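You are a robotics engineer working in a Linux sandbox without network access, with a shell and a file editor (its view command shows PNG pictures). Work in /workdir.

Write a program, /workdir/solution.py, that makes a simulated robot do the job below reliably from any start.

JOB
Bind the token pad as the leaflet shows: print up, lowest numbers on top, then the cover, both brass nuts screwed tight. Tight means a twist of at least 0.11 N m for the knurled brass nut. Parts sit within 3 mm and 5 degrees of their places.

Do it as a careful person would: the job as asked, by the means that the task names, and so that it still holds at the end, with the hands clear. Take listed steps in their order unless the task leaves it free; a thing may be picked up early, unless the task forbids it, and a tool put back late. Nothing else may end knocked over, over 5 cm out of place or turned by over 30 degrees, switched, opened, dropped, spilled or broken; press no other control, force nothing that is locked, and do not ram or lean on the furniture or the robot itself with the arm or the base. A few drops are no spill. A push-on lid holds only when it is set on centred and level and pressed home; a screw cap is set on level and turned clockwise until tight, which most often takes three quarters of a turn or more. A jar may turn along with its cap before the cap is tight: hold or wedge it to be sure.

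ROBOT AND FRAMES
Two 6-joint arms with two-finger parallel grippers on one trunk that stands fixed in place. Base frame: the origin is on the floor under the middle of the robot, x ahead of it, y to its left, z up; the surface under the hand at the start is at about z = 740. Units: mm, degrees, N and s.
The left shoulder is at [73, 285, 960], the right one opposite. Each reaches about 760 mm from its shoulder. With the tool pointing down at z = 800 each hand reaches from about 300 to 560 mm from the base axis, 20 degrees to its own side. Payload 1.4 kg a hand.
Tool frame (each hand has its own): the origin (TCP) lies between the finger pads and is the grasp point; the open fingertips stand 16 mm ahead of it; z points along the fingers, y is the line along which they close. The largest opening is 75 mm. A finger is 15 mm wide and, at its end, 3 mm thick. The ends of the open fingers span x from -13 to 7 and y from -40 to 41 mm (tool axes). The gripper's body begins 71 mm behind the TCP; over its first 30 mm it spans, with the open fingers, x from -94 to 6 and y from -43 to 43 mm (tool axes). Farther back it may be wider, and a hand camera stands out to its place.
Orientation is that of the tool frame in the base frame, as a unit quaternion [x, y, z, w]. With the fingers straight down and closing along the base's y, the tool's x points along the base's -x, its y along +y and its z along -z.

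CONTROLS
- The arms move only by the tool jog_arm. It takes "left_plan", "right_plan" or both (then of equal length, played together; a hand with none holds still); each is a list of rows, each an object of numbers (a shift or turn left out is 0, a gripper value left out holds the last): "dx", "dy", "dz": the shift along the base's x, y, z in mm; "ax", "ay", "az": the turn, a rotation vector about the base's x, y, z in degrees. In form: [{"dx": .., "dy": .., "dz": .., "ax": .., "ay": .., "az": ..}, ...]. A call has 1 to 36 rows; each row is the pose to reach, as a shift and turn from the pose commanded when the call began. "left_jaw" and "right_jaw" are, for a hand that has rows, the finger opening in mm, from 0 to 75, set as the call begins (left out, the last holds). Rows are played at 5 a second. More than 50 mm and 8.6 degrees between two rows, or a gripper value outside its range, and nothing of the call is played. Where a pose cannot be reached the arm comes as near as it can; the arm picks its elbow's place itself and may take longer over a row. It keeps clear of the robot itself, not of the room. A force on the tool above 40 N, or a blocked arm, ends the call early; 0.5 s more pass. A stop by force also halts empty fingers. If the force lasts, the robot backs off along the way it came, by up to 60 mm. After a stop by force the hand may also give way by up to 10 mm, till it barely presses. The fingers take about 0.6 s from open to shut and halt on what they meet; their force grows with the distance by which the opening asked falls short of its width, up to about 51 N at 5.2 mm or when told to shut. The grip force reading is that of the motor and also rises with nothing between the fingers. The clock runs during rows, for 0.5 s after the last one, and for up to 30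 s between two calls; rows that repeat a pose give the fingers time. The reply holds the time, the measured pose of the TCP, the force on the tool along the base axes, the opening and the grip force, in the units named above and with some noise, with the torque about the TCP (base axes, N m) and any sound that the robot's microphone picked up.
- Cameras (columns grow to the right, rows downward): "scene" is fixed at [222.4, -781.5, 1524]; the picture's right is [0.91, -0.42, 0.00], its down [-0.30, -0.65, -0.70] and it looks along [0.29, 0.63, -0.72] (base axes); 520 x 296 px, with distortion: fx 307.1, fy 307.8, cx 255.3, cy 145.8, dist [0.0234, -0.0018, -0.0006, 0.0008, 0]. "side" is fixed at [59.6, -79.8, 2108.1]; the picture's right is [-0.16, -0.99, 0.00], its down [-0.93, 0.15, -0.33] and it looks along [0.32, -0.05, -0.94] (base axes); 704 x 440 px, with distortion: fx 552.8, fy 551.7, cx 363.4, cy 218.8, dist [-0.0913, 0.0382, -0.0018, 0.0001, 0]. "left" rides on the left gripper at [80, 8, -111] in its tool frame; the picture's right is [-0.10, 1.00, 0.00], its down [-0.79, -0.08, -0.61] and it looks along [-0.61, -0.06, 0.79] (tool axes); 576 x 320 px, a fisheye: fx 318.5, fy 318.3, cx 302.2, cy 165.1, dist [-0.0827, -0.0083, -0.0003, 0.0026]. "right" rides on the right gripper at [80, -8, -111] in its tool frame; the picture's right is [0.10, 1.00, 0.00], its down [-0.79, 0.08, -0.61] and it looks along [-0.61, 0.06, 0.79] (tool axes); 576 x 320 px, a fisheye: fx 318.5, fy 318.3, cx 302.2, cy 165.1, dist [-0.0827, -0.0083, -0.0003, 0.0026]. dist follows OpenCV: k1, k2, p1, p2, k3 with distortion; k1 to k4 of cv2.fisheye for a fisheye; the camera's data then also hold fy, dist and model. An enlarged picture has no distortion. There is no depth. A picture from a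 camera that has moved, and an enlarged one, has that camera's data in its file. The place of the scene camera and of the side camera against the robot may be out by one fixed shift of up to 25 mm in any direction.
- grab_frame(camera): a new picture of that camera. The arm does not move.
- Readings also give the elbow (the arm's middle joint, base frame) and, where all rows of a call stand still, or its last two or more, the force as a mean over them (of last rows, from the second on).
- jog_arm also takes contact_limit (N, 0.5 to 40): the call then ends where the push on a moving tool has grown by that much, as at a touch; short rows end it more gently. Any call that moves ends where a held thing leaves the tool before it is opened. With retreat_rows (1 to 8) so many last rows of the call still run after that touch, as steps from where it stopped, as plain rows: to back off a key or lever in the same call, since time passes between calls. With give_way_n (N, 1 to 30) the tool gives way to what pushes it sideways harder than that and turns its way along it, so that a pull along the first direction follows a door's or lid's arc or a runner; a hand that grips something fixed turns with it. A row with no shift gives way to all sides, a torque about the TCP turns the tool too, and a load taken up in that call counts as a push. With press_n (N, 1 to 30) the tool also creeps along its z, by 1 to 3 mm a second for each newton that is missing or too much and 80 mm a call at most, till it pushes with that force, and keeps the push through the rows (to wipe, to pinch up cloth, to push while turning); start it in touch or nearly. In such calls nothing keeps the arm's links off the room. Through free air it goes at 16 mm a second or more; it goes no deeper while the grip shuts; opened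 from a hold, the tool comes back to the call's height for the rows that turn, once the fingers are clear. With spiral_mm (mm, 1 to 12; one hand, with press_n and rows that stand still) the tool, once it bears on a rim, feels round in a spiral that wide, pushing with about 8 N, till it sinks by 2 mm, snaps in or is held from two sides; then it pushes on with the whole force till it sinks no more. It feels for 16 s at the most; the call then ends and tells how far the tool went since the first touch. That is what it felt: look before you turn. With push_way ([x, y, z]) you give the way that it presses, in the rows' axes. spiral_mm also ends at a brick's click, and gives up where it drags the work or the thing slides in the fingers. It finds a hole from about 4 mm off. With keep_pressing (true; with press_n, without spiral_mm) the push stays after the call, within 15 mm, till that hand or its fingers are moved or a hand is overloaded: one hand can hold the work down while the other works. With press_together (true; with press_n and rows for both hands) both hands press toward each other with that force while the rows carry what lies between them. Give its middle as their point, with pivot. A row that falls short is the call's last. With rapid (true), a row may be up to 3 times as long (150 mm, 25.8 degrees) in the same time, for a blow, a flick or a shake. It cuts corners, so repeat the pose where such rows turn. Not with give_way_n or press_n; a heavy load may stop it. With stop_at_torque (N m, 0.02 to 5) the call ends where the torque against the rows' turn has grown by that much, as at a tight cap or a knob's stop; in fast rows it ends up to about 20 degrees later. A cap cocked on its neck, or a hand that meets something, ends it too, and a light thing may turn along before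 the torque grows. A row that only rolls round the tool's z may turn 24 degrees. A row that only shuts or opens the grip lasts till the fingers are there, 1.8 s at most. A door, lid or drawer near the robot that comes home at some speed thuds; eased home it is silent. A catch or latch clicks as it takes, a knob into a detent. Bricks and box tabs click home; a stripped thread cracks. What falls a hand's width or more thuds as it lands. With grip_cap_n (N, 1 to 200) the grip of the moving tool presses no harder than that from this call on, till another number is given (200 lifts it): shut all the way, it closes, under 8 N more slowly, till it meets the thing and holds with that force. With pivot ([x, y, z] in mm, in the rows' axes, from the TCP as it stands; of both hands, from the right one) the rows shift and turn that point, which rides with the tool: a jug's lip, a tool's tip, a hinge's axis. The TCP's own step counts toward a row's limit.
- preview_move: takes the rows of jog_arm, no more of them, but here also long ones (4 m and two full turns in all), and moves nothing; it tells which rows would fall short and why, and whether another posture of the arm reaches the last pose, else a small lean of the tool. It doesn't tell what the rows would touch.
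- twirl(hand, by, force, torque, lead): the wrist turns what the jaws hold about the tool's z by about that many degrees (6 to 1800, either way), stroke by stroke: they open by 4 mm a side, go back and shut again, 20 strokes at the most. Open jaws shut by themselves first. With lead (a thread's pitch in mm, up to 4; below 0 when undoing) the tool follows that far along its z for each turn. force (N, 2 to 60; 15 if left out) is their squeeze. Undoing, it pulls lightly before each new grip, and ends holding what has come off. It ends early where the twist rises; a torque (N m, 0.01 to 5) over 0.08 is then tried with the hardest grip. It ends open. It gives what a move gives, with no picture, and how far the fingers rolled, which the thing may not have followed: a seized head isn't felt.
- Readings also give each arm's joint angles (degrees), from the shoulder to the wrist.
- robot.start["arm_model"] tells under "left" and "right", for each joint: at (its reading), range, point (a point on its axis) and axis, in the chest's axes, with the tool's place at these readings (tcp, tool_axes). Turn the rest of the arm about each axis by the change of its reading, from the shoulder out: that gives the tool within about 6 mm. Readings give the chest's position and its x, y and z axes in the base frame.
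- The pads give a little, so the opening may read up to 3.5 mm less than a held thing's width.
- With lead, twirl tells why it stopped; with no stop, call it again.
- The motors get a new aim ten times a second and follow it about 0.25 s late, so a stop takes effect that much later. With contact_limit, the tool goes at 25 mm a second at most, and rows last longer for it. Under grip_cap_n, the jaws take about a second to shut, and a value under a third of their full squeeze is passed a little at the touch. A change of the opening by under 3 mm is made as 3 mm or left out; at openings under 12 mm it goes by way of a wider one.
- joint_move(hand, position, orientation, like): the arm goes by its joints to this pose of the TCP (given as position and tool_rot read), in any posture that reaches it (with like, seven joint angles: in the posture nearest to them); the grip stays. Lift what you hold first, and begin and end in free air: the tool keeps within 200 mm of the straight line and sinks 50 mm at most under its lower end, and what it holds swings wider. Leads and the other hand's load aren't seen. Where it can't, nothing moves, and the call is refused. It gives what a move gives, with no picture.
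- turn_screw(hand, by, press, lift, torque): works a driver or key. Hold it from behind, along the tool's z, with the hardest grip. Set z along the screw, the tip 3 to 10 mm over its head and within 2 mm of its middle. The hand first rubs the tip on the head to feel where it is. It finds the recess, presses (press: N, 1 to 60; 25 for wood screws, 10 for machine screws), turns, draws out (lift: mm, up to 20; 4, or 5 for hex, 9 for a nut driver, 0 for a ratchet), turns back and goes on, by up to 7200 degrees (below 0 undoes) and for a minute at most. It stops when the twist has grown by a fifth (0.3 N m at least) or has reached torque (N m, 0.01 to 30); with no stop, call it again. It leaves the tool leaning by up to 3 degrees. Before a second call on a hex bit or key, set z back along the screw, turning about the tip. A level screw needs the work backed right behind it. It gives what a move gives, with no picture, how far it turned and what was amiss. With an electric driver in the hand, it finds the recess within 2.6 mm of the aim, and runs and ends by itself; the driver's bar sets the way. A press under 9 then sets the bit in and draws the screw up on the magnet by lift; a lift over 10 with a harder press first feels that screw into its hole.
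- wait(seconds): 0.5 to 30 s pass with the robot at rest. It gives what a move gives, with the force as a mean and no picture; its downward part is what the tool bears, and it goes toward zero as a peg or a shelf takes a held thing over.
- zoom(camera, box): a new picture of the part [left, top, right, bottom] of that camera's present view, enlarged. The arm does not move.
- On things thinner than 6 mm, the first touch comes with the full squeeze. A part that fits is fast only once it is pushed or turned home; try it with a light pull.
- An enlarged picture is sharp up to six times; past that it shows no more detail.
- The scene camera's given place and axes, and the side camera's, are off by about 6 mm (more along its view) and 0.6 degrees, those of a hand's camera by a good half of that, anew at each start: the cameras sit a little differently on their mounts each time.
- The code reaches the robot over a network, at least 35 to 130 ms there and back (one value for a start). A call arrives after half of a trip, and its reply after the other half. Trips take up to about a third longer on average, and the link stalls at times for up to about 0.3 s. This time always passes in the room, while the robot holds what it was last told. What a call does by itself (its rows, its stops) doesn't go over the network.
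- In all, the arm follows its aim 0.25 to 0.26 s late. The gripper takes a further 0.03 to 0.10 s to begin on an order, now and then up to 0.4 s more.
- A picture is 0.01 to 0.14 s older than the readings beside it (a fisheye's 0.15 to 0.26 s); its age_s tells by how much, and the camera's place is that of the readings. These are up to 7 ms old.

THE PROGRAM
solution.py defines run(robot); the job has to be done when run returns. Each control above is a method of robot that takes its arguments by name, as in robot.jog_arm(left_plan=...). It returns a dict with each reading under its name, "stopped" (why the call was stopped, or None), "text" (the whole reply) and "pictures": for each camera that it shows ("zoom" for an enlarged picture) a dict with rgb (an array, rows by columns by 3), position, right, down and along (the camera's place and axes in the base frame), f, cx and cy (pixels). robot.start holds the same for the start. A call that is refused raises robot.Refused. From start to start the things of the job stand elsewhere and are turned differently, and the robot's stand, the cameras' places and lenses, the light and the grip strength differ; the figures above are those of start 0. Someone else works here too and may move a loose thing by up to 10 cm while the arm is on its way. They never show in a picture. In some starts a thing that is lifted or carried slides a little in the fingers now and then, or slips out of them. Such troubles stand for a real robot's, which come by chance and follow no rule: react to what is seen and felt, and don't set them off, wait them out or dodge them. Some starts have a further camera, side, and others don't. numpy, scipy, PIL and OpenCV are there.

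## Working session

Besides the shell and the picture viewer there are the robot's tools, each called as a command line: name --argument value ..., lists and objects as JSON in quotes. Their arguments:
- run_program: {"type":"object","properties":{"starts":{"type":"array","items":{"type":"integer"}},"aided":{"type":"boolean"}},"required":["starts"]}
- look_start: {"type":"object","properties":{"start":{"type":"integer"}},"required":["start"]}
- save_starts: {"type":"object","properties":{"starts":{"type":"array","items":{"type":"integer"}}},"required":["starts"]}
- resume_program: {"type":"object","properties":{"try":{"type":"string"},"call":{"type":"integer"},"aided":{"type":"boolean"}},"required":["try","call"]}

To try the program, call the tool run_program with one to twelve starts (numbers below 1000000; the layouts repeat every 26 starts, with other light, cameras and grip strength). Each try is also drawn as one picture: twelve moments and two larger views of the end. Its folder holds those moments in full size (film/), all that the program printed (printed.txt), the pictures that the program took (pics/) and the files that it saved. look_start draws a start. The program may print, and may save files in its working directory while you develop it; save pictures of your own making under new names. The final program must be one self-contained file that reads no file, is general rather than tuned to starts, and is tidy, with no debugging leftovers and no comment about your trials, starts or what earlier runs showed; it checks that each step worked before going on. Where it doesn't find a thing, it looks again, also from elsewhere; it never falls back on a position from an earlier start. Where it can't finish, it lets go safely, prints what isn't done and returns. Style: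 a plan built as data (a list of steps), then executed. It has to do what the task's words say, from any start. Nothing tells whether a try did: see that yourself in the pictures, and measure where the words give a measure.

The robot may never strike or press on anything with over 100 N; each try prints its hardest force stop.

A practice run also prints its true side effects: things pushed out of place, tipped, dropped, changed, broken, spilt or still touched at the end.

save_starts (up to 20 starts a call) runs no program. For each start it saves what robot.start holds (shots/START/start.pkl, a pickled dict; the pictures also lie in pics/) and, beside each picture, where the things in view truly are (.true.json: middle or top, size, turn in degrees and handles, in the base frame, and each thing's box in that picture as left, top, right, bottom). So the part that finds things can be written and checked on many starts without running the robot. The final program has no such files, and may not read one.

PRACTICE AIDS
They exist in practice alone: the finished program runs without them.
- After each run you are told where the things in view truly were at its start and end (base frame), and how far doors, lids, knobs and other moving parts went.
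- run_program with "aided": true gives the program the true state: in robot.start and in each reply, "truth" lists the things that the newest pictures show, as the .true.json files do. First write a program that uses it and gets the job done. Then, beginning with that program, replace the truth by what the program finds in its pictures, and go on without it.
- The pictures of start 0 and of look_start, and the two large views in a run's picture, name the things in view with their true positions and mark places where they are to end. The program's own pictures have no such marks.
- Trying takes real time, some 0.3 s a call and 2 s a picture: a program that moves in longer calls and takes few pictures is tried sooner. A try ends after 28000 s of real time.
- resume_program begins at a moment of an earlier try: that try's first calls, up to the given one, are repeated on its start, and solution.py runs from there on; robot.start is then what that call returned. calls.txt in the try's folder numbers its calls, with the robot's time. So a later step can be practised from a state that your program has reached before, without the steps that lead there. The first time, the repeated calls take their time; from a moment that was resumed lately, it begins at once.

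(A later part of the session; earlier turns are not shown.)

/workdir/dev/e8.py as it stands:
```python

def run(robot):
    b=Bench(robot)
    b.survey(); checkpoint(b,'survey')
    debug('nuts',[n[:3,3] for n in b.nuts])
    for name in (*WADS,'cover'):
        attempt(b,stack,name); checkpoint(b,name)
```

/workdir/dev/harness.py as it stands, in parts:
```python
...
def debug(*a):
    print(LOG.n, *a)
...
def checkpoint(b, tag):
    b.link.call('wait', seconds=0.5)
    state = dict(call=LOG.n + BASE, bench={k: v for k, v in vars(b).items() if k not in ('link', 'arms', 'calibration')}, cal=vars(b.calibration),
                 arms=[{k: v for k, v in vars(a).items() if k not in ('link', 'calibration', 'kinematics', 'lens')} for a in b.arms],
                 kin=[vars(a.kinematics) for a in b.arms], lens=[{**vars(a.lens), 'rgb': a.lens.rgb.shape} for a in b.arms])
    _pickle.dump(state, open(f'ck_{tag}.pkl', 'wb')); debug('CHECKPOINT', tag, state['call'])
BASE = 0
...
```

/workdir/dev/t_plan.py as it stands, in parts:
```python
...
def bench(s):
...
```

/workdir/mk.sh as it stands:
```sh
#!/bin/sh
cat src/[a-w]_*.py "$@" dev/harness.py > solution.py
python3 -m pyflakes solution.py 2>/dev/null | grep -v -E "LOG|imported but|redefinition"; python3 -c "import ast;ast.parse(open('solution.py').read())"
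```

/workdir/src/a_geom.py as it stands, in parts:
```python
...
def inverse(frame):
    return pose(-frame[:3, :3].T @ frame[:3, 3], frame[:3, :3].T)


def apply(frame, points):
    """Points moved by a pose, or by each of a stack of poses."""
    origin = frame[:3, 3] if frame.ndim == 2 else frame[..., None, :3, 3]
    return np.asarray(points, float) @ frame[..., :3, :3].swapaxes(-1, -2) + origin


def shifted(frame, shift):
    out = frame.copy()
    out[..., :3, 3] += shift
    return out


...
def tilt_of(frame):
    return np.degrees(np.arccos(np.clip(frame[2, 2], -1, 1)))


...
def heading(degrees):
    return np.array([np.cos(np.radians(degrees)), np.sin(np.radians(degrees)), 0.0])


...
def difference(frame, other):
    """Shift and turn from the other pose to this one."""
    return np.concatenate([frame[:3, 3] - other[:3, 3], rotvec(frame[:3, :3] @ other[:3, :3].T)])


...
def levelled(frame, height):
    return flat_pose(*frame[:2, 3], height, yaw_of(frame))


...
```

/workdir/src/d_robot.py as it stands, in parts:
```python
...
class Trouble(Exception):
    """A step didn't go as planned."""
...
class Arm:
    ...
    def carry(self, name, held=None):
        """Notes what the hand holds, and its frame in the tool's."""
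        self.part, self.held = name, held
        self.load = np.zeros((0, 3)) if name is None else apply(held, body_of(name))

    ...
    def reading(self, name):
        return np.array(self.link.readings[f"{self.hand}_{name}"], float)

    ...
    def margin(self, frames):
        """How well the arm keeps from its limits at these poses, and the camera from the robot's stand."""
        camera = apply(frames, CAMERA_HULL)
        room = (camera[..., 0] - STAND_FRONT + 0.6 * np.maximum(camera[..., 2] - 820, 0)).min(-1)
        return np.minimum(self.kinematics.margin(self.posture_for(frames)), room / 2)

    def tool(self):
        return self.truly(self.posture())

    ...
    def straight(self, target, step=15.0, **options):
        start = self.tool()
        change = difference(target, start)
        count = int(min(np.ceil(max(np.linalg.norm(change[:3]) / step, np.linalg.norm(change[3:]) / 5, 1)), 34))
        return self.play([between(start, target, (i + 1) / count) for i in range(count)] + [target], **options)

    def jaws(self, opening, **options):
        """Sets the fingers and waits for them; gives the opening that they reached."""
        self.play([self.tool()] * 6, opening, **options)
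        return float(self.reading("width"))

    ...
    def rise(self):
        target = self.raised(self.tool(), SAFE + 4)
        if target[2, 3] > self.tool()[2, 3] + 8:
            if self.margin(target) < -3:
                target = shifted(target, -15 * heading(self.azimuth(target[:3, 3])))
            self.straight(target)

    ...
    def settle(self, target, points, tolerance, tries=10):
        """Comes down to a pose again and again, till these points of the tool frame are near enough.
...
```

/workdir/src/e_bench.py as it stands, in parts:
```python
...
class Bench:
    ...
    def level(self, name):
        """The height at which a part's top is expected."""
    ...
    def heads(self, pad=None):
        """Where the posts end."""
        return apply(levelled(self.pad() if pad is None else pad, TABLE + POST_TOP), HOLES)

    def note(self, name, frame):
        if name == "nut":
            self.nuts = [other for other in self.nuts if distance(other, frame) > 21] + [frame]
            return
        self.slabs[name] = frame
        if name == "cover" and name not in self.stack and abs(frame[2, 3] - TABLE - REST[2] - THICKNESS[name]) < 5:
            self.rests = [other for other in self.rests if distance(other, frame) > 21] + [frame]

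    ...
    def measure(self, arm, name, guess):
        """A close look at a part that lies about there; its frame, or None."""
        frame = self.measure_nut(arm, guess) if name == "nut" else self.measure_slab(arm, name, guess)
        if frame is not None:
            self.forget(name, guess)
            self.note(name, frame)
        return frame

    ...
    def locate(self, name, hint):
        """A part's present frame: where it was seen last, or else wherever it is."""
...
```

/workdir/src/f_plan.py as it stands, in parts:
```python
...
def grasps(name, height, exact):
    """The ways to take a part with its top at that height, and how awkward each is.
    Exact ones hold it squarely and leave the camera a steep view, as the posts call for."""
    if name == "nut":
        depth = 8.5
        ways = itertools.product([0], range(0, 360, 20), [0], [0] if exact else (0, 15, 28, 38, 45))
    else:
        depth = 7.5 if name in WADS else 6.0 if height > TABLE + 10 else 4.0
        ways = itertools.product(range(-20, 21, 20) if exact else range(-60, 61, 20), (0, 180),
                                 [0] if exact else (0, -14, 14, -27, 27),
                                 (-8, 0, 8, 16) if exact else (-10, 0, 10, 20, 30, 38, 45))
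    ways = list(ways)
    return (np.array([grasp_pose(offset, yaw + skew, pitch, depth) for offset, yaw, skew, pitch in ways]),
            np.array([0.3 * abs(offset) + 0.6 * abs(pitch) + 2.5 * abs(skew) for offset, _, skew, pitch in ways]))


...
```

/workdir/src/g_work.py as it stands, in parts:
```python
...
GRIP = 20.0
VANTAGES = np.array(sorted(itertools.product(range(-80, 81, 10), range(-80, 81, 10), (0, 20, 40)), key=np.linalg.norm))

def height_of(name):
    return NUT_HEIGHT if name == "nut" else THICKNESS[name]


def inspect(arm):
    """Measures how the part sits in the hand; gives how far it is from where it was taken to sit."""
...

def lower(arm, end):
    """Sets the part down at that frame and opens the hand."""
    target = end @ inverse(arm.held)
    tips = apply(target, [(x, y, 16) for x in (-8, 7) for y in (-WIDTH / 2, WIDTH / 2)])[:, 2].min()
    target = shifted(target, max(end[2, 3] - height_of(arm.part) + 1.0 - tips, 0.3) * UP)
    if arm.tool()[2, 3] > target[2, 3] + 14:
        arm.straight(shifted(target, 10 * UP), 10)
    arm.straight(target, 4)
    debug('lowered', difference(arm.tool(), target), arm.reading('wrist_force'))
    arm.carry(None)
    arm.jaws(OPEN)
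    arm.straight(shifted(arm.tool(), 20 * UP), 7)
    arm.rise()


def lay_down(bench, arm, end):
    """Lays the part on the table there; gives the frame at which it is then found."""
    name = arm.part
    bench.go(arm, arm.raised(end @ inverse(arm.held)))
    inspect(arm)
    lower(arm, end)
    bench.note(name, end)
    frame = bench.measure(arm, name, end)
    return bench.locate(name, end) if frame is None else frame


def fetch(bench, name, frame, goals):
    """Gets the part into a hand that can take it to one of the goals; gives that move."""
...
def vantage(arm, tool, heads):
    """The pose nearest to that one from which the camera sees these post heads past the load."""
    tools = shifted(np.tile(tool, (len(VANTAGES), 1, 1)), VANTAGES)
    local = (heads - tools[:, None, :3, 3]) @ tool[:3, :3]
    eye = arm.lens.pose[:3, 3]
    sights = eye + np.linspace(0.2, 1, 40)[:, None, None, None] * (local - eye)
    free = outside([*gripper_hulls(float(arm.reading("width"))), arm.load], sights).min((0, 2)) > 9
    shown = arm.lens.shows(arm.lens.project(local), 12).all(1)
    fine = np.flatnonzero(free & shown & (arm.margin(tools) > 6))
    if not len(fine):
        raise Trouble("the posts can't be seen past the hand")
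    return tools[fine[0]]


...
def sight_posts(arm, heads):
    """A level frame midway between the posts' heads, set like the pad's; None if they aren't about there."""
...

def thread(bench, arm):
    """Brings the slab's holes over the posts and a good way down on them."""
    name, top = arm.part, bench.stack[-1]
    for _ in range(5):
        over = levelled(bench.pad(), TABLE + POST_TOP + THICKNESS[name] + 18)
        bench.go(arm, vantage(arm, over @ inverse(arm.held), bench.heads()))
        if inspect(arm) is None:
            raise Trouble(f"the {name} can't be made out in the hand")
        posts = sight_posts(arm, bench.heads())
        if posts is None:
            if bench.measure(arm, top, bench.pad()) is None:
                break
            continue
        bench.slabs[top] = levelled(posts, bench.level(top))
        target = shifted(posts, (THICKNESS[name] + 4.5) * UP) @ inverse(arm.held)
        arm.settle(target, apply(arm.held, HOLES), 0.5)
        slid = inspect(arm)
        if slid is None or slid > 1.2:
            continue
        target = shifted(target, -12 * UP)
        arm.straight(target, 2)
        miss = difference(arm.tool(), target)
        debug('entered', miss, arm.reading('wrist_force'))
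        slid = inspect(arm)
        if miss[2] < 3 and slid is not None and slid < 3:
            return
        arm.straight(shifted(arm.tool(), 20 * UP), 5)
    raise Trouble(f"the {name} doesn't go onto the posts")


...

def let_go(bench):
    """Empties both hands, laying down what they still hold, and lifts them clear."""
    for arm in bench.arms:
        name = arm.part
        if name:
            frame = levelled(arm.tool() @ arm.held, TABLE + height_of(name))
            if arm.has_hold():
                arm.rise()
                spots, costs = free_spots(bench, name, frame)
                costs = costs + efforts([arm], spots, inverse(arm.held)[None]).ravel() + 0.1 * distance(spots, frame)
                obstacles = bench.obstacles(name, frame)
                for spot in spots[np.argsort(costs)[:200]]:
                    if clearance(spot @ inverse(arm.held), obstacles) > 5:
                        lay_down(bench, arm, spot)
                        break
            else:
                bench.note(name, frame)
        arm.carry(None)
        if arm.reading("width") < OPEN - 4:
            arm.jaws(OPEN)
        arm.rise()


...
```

View /workdir/dev/t.png

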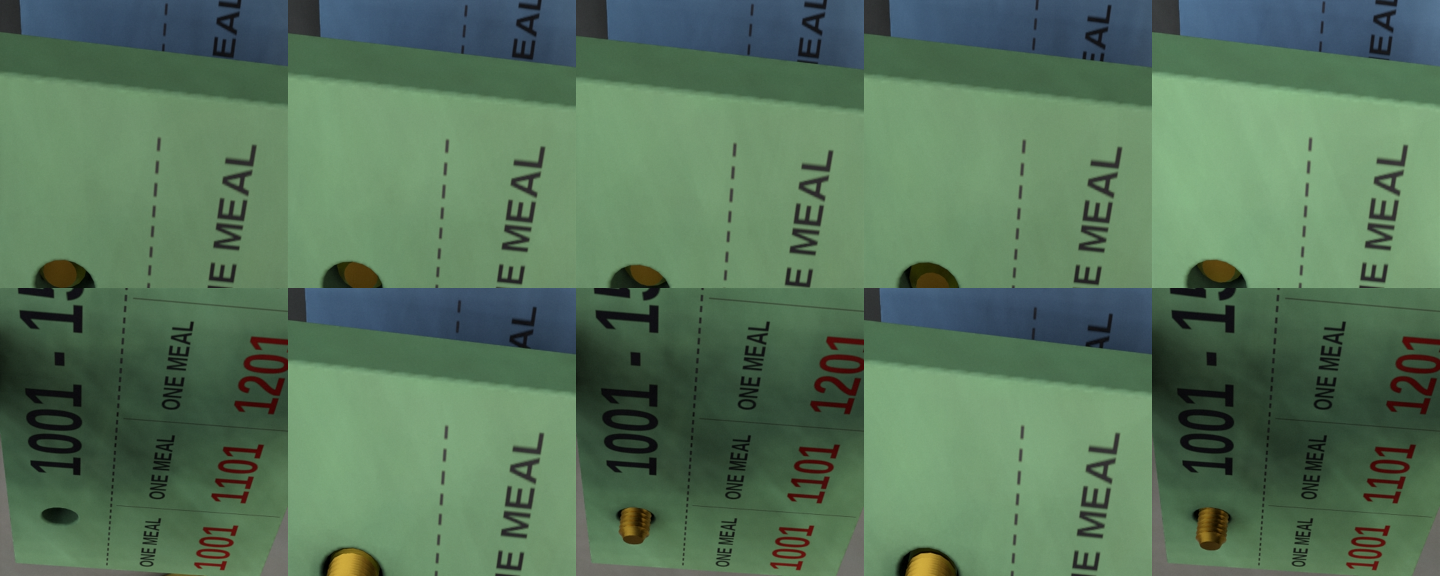

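```bash
cd /workdir && python3 - <<'E'
p='src/g_work.py'; s=open(p).read()
a=s.index('def thread(bench, arm):'); b=s.index('def let_go(bench):')
s=s[:a]+'''def sink(arm, depth, slack):
    """Goes straight down by that much, unless the hand falls behind by more than the slack."""
    goal, behind = arm.tool()[2, 3] - depth, 0.0
    while arm.tool()[2, 3] > goal + 0.7 and behind < slack:
        before = arm.tool()
        step = np.clip(before[2, 3] - goal, 2.5, 6)
        arm.straight(shifted(before, -step * UP), 1.3)
        gained = before[2, 3] - arm.tool()[2, 3]
        behind += max(step - gained, -1)
        debug('sink', round(step, 1), difference(arm.tool(), before)[:3], arm.reading('wrist_force'))
        if gained < step / 2 and arm.reading("wrist_force")[2] > 4.5:
            break


def ease_up(arm, aside=np.zeros(3)):
    """Lifts by the few millimetres that take all weight off what lies under the hand."""
    goal = arm.tool()[2, 3] + 1.5
    for _ in range(5):
        arm.straight(shifted(arm.tool(), 4.5 * UP + aside), 2)
        aside = np.zeros(3)
        if arm.tool()[2, 3] > goal:
            break


def work_down(arm, head, seat):
    """Works the slab over the posts' ends; it catches under their threads unless it runs free."""
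    def depth():
        return head - apply(arm.tool() @ arm.held, HOLES - THICKNESS[arm.part] * UP)[:, 2].max()

    for peck in range(14):
        deepest = min(head - seat - max(overhang(arm), 0), 14.5)
        sink(arm, deepest - depth(), 13 if peck else 8)
        moved = inspect(arm)
        debug('depth', round(depth(), 1), round(deepest, 1))
        if moved is None or depth() < 3 or tilt_of(arm.tool() @ arm.held) > 3.5:
            return False
        if depth() > min(deepest - 1, 11):
            return True
        ease_up(arm, 0.8 * heading(137 * peck))
    return False


def thread(bench, arm):
    """Brings the slab's holes over the posts and a good way down on them."""
    name, top = arm.part, bench.stack[-1]
    for _ in range(5):
        over = levelled(bench.pad(), TABLE + POST_TOP + THICKNESS[name] + 18)
        bench.go(arm, vantage(arm, over @ inverse(arm.held), bench.heads()))
        if inspect(arm) is None:
            raise Trouble(f"the {name} can't be made out in the hand")
        posts = sight_posts(arm, bench.heads())
        if posts is None:
            if bench.measure(arm, top, bench.pad()) is None:
                break
            continue
        bench.slabs[top] = levelled(posts, bench.level(top))
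        arm.settle(shifted(posts, (THICKNESS[name] + 4.5) * UP) @ inverse(arm.held), apply(arm.held, HOLES), 0.5)
        slid = inspect(arm)
        if slid is not None and slid < 1.2 and work_down(arm, posts[2, 3], posts[2, 3] - TABLE - POST_TOP + bench.level(top)):
            return
        arm.straight(shifted(arm.tool(), 25 * UP), 3)
    raise Trouble(f"the {name} doesn't go onto the posts")


def stack(bench, name):
    frame = bench.locate(name, bench.slabs.get(name))
    arm = fetch(bench, name, frame, bench.pad(THICKNESS[name])[None]).arm
    thread(bench, arm)
    seat = levelled(arm.tool() @ arm.held, bench.level(bench.stack[-1]) + THICKNESS[name])
    lower(arm, seat)
    del bench.slabs[bench.stack[-1]]
    bench.stack.append(name)
    bench.note(name, seat)
    frame = bench.measure(arm, name, seat)
    debug('stacked', None if frame is None else difference(frame, seat))


'''+s[b:]
a=s.index('def lower(arm, end):'); b=s.index('def lay_down(')
s=s[:a]+'''def overhang(arm):
    """How far the fingertips reach below the held part."""
    tips = apply(inverse(arm.held), [(x, y, 16) for x in (-8, 7) for y in (-1, 1)])
    return -tips[:, 2].min() - height_of(arm.part)


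def lower(arm, end):
    """Sets the part down at that frame and opens the hand."""
    target = shifted(end @ inverse(arm.held), max(overhang(arm), 0) * UP)
    if arm.tool()[2, 3] > target[2, 3] + 50:
        arm.straight(shifted(target, 14 * UP), 10)
    if arm.tool()[2, 3] > target[2, 3] + 1:
        arm.straight(target, 3)
    debug('lowered', difference(arm.tool(), target), arm.reading('wrist_force'))
    sink(arm, arm.tool()[2, 3] - target[2, 3] + 0.5, 3)
    arm.carry(None)
    arm.jaws(OPEN)
    arm.straight(shifted(arm.tool(), 20 * UP), 7)
    arm.rise()


'''+s[b:]
s=s.replace("range(-80, 81, 10), range(-80, 81, 10), (0, 20, 40)","range(-120, 121, 10), range(-120, 121, 10), (0, 20, 40)")
s=s.replace(".min((0, 2)) > 9",".min((0, 2)) > 7").replace("(arm.margin(tools) > 6)","(arm.margin(tools) > 5)")
open(p,'w').write(s)
p='src/f_plan.py'; s=open(p).read()
s=s.replace("depth = 7.5 if name in WADS else 6.0 if height > TABLE + 10 else 4.0","depth = 8.0 if name in WADS else 3.5 if exact or height < TABLE + 10 else 7.0")
open(p,'w').write(s)
E
./mk.sh dev/e8.py
```

```text
(no output)
```

run_program --starts '[0,4,8]'

```text
start 0: the program ran to its end; ended at 2095 s after 1472 calls; force stops 0; side effects: none; picture: runs/020_start0/film.png
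truly, at the start (base frame, mm): back board middle [492.0, -178.0, 767.0], turned -77.0 degrees; blue token wad middle [608.0, 23.0, 745.0], turned -124.0 degrees; green token wad middle [321.0, -291.0, 745.0], turned 174.0 degrees; yellow token wad middle [329.0, -61.0, 745.0], turned 60.0 degrees; pink token wad middle [480.0, -463.0, 745.0], turned -11.0 degrees; red pad cover middle [601.0, -179.0, 755.0], turned -84.0 degrees; knurled brass nut middle [648.0, 178.0, 745.0], turned -53.0 degrees; knurled brass nut middle [663.0, -483.0, 745.0], turned 33.0 degrees; cover rest middle [601.0, -179.0, 747.0], turned -84.0 degrees
truly, at the end (base frame, mm): back board middle [505.0, -178.0, 767.0], turned -76.0 degrees; blue token wad middle [505.0, -178.0, 749.0], turned -76.0 degrees; green token wad middle [505.0, -178.0, 759.0], turned -76.0 degrees; yellow token wad middle [505.0, -178.0, 769.0], turned -76.0 degrees; pink token wad middle [505.0, -178.0, 779.0], turned -76.0 degrees; red pad cover middle [505.0, -178.0, 785.0], turned -76.0 degrees; knurled brass nut middle [648.0, 178.0, 745.0], turned -53.0 degrees; knurled brass nut middle [663.0, -483.0, 745.0], turned 33.0 degrees; cover rest middle [601.0, -179.0, 747.0], turned -85.0 degrees; leaflet middle [816.0, -121.0, 873.0], turned -94.0 degrees
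Trouble: the fingers don't get down beside the blue
Trouble: the yellow slipped from the right hand
Trouble: the pink doesn't go onto the posts
Trouble: the cover slipped from the right hand
real 2322 calls 1472

start 4: the program ran to its end; ended at 577 s after 382 calls; force stops 0; side effects: none; picture: runs/020_start4/film.png
truly, at the start (base frame, mm): back board middle [306.0, -128.0, 767.0], turned -129.0 degrees; blue token wad middle [628.0, 156.0, 745.0], turned -88.0 degrees; green token wad middle [553.0, -471.0, 745.0], turned 143.0 degrees; yellow token wad middle [435.0, 115.0, 745.0], turned 90.0 degrees; pink token wad middle [576.0, -175.0, 745.0], turned 118.0 degrees; red pad cover middle [610.0, -10.0, 755.0], turned -90.0 degrees; knurled brass nut middle [457.0, 386.0, 745.0], turned 126.0 degrees; knurled brass nut middle [457.0, -80.0, 745.0], turned -7.0 degrees
truly, at the end (base frame, mm): back board middle [315.0, -134.0, 767.0], turned -129.0 degrees; blue token wad middle [315.0, -134.0, 749.0], turned -130.0 degrees; green token wad middle [315.0, -134.0, 759.0], turned -129.0 degrees; yellow token wad middle [315.0, -134.0, 769.0], turned -129.0 degrees; pink token wad middle [316.0, -134.0, 779.0], turned -129.0 degrees; red pad cover middle [315.0, -134.0, 785.0], turned -129.0 degrees; knurled brass nut middle [457.0, 386.0, 745.0], turned 126.0 degrees; knurled brass nut middle [457.0, -80.0, 745.0], turned -7.0 degrees; cover rest middle [610.0, -10.0, 747.0], turned -90.0 degrees
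real 511 calls 382

start 8: the program ran to its end; ended at 530 s after 358 calls; force stops 0; side effects: none; picture: runs/020_start8/film.png
truly, at the start (base frame, mm): back board middle [374.0, -71.0, 767.0], turned -126.0 degrees; blue token wad middle [528.0, 329.0, 745.0], turned 178.0 degrees; green token wad middle [395.0, -280.0, 745.0], turned 41.0 degrees; yellow token wad middle [345.0, 124.0, 745.0], turned -80.0 degrees; pink token wad middle [636.0, -545.0, 745.0], turned 127.0 degrees; red pad cover middle [520.0, -50.0, 755.0], turned -106.0 degrees; knurled brass nut middle [560.0, 108.0, 745.0], turned 23.0 degrees; knurled brass nut middle [502.0, -366.0, 745.0], turned -48.0 degrees; cover rest middle [520.0, -50.0, 747.0], turned -106.0 degrees
truly, at the end (base frame, mm): back board middle [373.0, -70.0, 767.0], turned -126.0 degrees; blue token wad middle [373.0, -70.0, 749.0], turned -126.0 degrees; green token wad middle [374.0, -70.0, 759.0], turned -126.0 degrees; yellow token wad middle [374.0, -70.0, 769.0], turned -126.0 degrees; pink token wad middle [374.0, -71.0, 779.0], turned -126.0 degrees; red pad cover middle [374.0, -71.0, 785.0], turned -126.0 degrees; knurled brass nut middle [560.0, 108.0, 745.0], turned 23.0 degrees; knurled brass nut middle [502.0, -366.0, 745.0], turned -48.0 degrees; cover rest middle [520.0, -50.0, 747.0], turned -106.0 degrees; leaflet middle [793.0, -105.0, 873.0], turned -99.0 degrees
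real 465 calls 358
```

```bash
cd /workdir && for s in 4 8 0; do echo == $s; grep -E " depth|stacked|CHECK|Trouble|posts|STOPPED" runs/020_start$s/dbg.txt | sed -E 's/posts ([0-9]+\.[0-9])[0-9]+/P\1/; s/ depth / d/; s/CHECKPOINT/\nCK/; s/ 14.5//; s/ +/ /g' | cut -c1-60| tr '\n' ';' | cut -c1-4500; echo; done
```

```text
== 4
90 ;CK survey 90;136 P103.7 [ 0.38 1.18 -0.37];147 d16.0;155 stacked [ 1.52 0.44 0.64 -0.01 -0.19 0.13];156 ;CK blue 156;178 P104.1 [ 0.25 -0.45 0.19];191 d9.7;199 d9.3;205 d9.5;212 d14.4;220 stacked [ 7.01 -3.86 0.52 -0.11 0.05 0.02];221 ;CK green 221;243 P104.2 [ 0.66 -1.77 0.35];253 d16.1;261 stacked [-0.31 0.37 1.11 -0.03 0. -0.02];262 ;CK yellow 262;287 P103.8 [ 1.21 1.9 -0.24];304 d9.7;311 d15.3;318 stacked [-0.07 -0.45 0.52 -0.1 0.04 -0.08];319 ;CK pink 319;363 P103.3 [-0.53 0.44 -0.89];376 d11.3 12.0;381 stacked [ 0.18 -0.47 0.44 -0.14 0.02 -0.01];382 ;CK cover 382;

== 8
84 ;CK survey 84;104 P103.2 [ 0.09 -0.2 -1.04];115 d10.1;126 d14.5;133 stacked [ 0.44 -0.44 0.41 0.22 0.27 0.01];134 ;CK blue 134;180 P103.9 [-0.13 -0.4 -0.15];191 d8.4;201 d16.3;209 stacked [-0.45 -0.77 0.49 0.19 0.12 0.02];210 ;CK green 210;231 P104.1 [0.47 1.65 0.26];242 d14.3;249 stacked [ 0.35 -0.36 0.23 -0. 0.32 -0.08];250 ;CK yellow 250;294 P103.8 [-1.5 -0.74 -0.3 ];305 d14.2;313 stacked [-0.57 -0.17 0.78 0.03 0.05 0.06];314 ;CK pink 314;338 P103.8 [ 0.82 0.28 -0.23];351 d6.1 6.8;357 stacked [-0.79 1.77 0.67 0.1 0.23 -0.38];358 ;CK cover 358;

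== 0
88 ;CK survey 88;Trouble: the fingers don't get down beside the blue;163 P103.7 [-0.36 -0.56 -0.52];176 P103.6 [ 0.29 0.03 -0.7 ];186 d9.0;194 d13.6;202 stacked [ 0.37 0.24 0.5 0.02 -0.18 0.04];203 ;CK blue 203;223 P103.8 [-0.3 -0.08 -0.29];236 d8.9;243 d8.9;252 d8.8;261 d8.8;270 d8.9;279 d8.7;287 d8.8;297 d8.7;306 d8.8;315 d8.8;323 d9.0;332 d8.9;341 d8.9;350 d8.9;360 P103.7 [ 1.65 -1.01 -0.45];369 d8.7;378 d8.8;386 d9.0;396 d8.9;405 d9.0;414 d8.8;422 d9.1;431 d8.9;440 d8.9;449 d8.9;459 d8.5;468 d8.7;477 d8.7;486 d8.6;495 P103.6 [ 0.42 -1.09 -0.74];507 d8.6;516 d8.5;526 d8.4;534 d8.4;543 d8.3;553 d8.2;561 d8.5;570 d8.6;579 d8.5;588 d8.7;598 d8.4;606 d8.6;614 d8.9;624 d8.7;634 P103.6 [ 0.91 -1.66 -0.71];646 d8.7;653 d8.4;662 d8.6;671 d8.7;680 d8.4;691 d15.0;699 stacked [ 0.72 -0.03 0.73 0.08 -0.32 -0.02];700 ;CK green 700;716 STOPPED stopped in row 16 (right hand): the held thing l;Trouble: the yellow slipped from the right hand;740 P103.7 [-0.12 -0.02 -0.38];753 d8.7;762 d8.8;771 d8.7;781 d8.4;789 d8.8;799 d8.7;808 d8.9;817 d8.9;827 d8.6;835 d8.8;845 d8.6;853 d8.9;862 d8.9;872 d8.8;882 P103.6 [ 1.9 1.42 -0.55];894 d8.7;902 d8.4;910 d8.8;919 d8.7;928 d8.5;937 d13.8;945 stacked [ 0.41 0.44 1.02 0.01 0.02 -0. ];946 ;CK yellow 946;966 P103.5 [ 0.61 -0.57 -0.61];980 d8.5;989 d8.4;999 d8.3;1007 d8.5;1016 d8.8;1026 d8.5;1034 d8.5;1044 d8.4;1052 d8.6;1061 d8.6;1070 d8.6;1079 d8.5;1087 d8.7;1098 d8.5;1108 P103.7 [ 2.07 1.29 -0.39];1121 P103.5 [-0.17 -0.26 -0.7 ];1137 d8.3;1146 d8.7;1153 P103.6 [ 0.29 -0.29 -0.49];1166 d8.5;1175 d9.0;1185 d8.5;1193 d8.7;1202 d8.7;1212 d8.6;1220 d9.0;1229 d8.8;1238 d8.7;1247 d8.9;1256 d8.6;1265 d8.7;1273 d8.8;1283 d8.6;1293 P103.7 [ 2.3 2.14 -0.34];Trouble: the pink doesn't go onto the posts;1335 P103.5 [-0.1 0.5 -0.7];1348 d0.4;1355 P103.5 [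 0.03 -0.33 -0.76];1364 d14.4;1371 stacked [ 0.68 -0.1 0.5 -0.16 0.07 0.02];1372 ;CK pink 1372;1408 STOPPED stopped in row 6 (right hand): the held thing l;Trouble: the cover slipped from the right hand;1433 P103.6 [ 0.53 0.14 -0.65];1444 d9.0 12.0;1454 d9.2 12.0;1466 d11.6 12.0;1471 stacked [-0.59 0.32 0.61 -0.27 -0. 0.12];1472 ;CK cover 1472;
```

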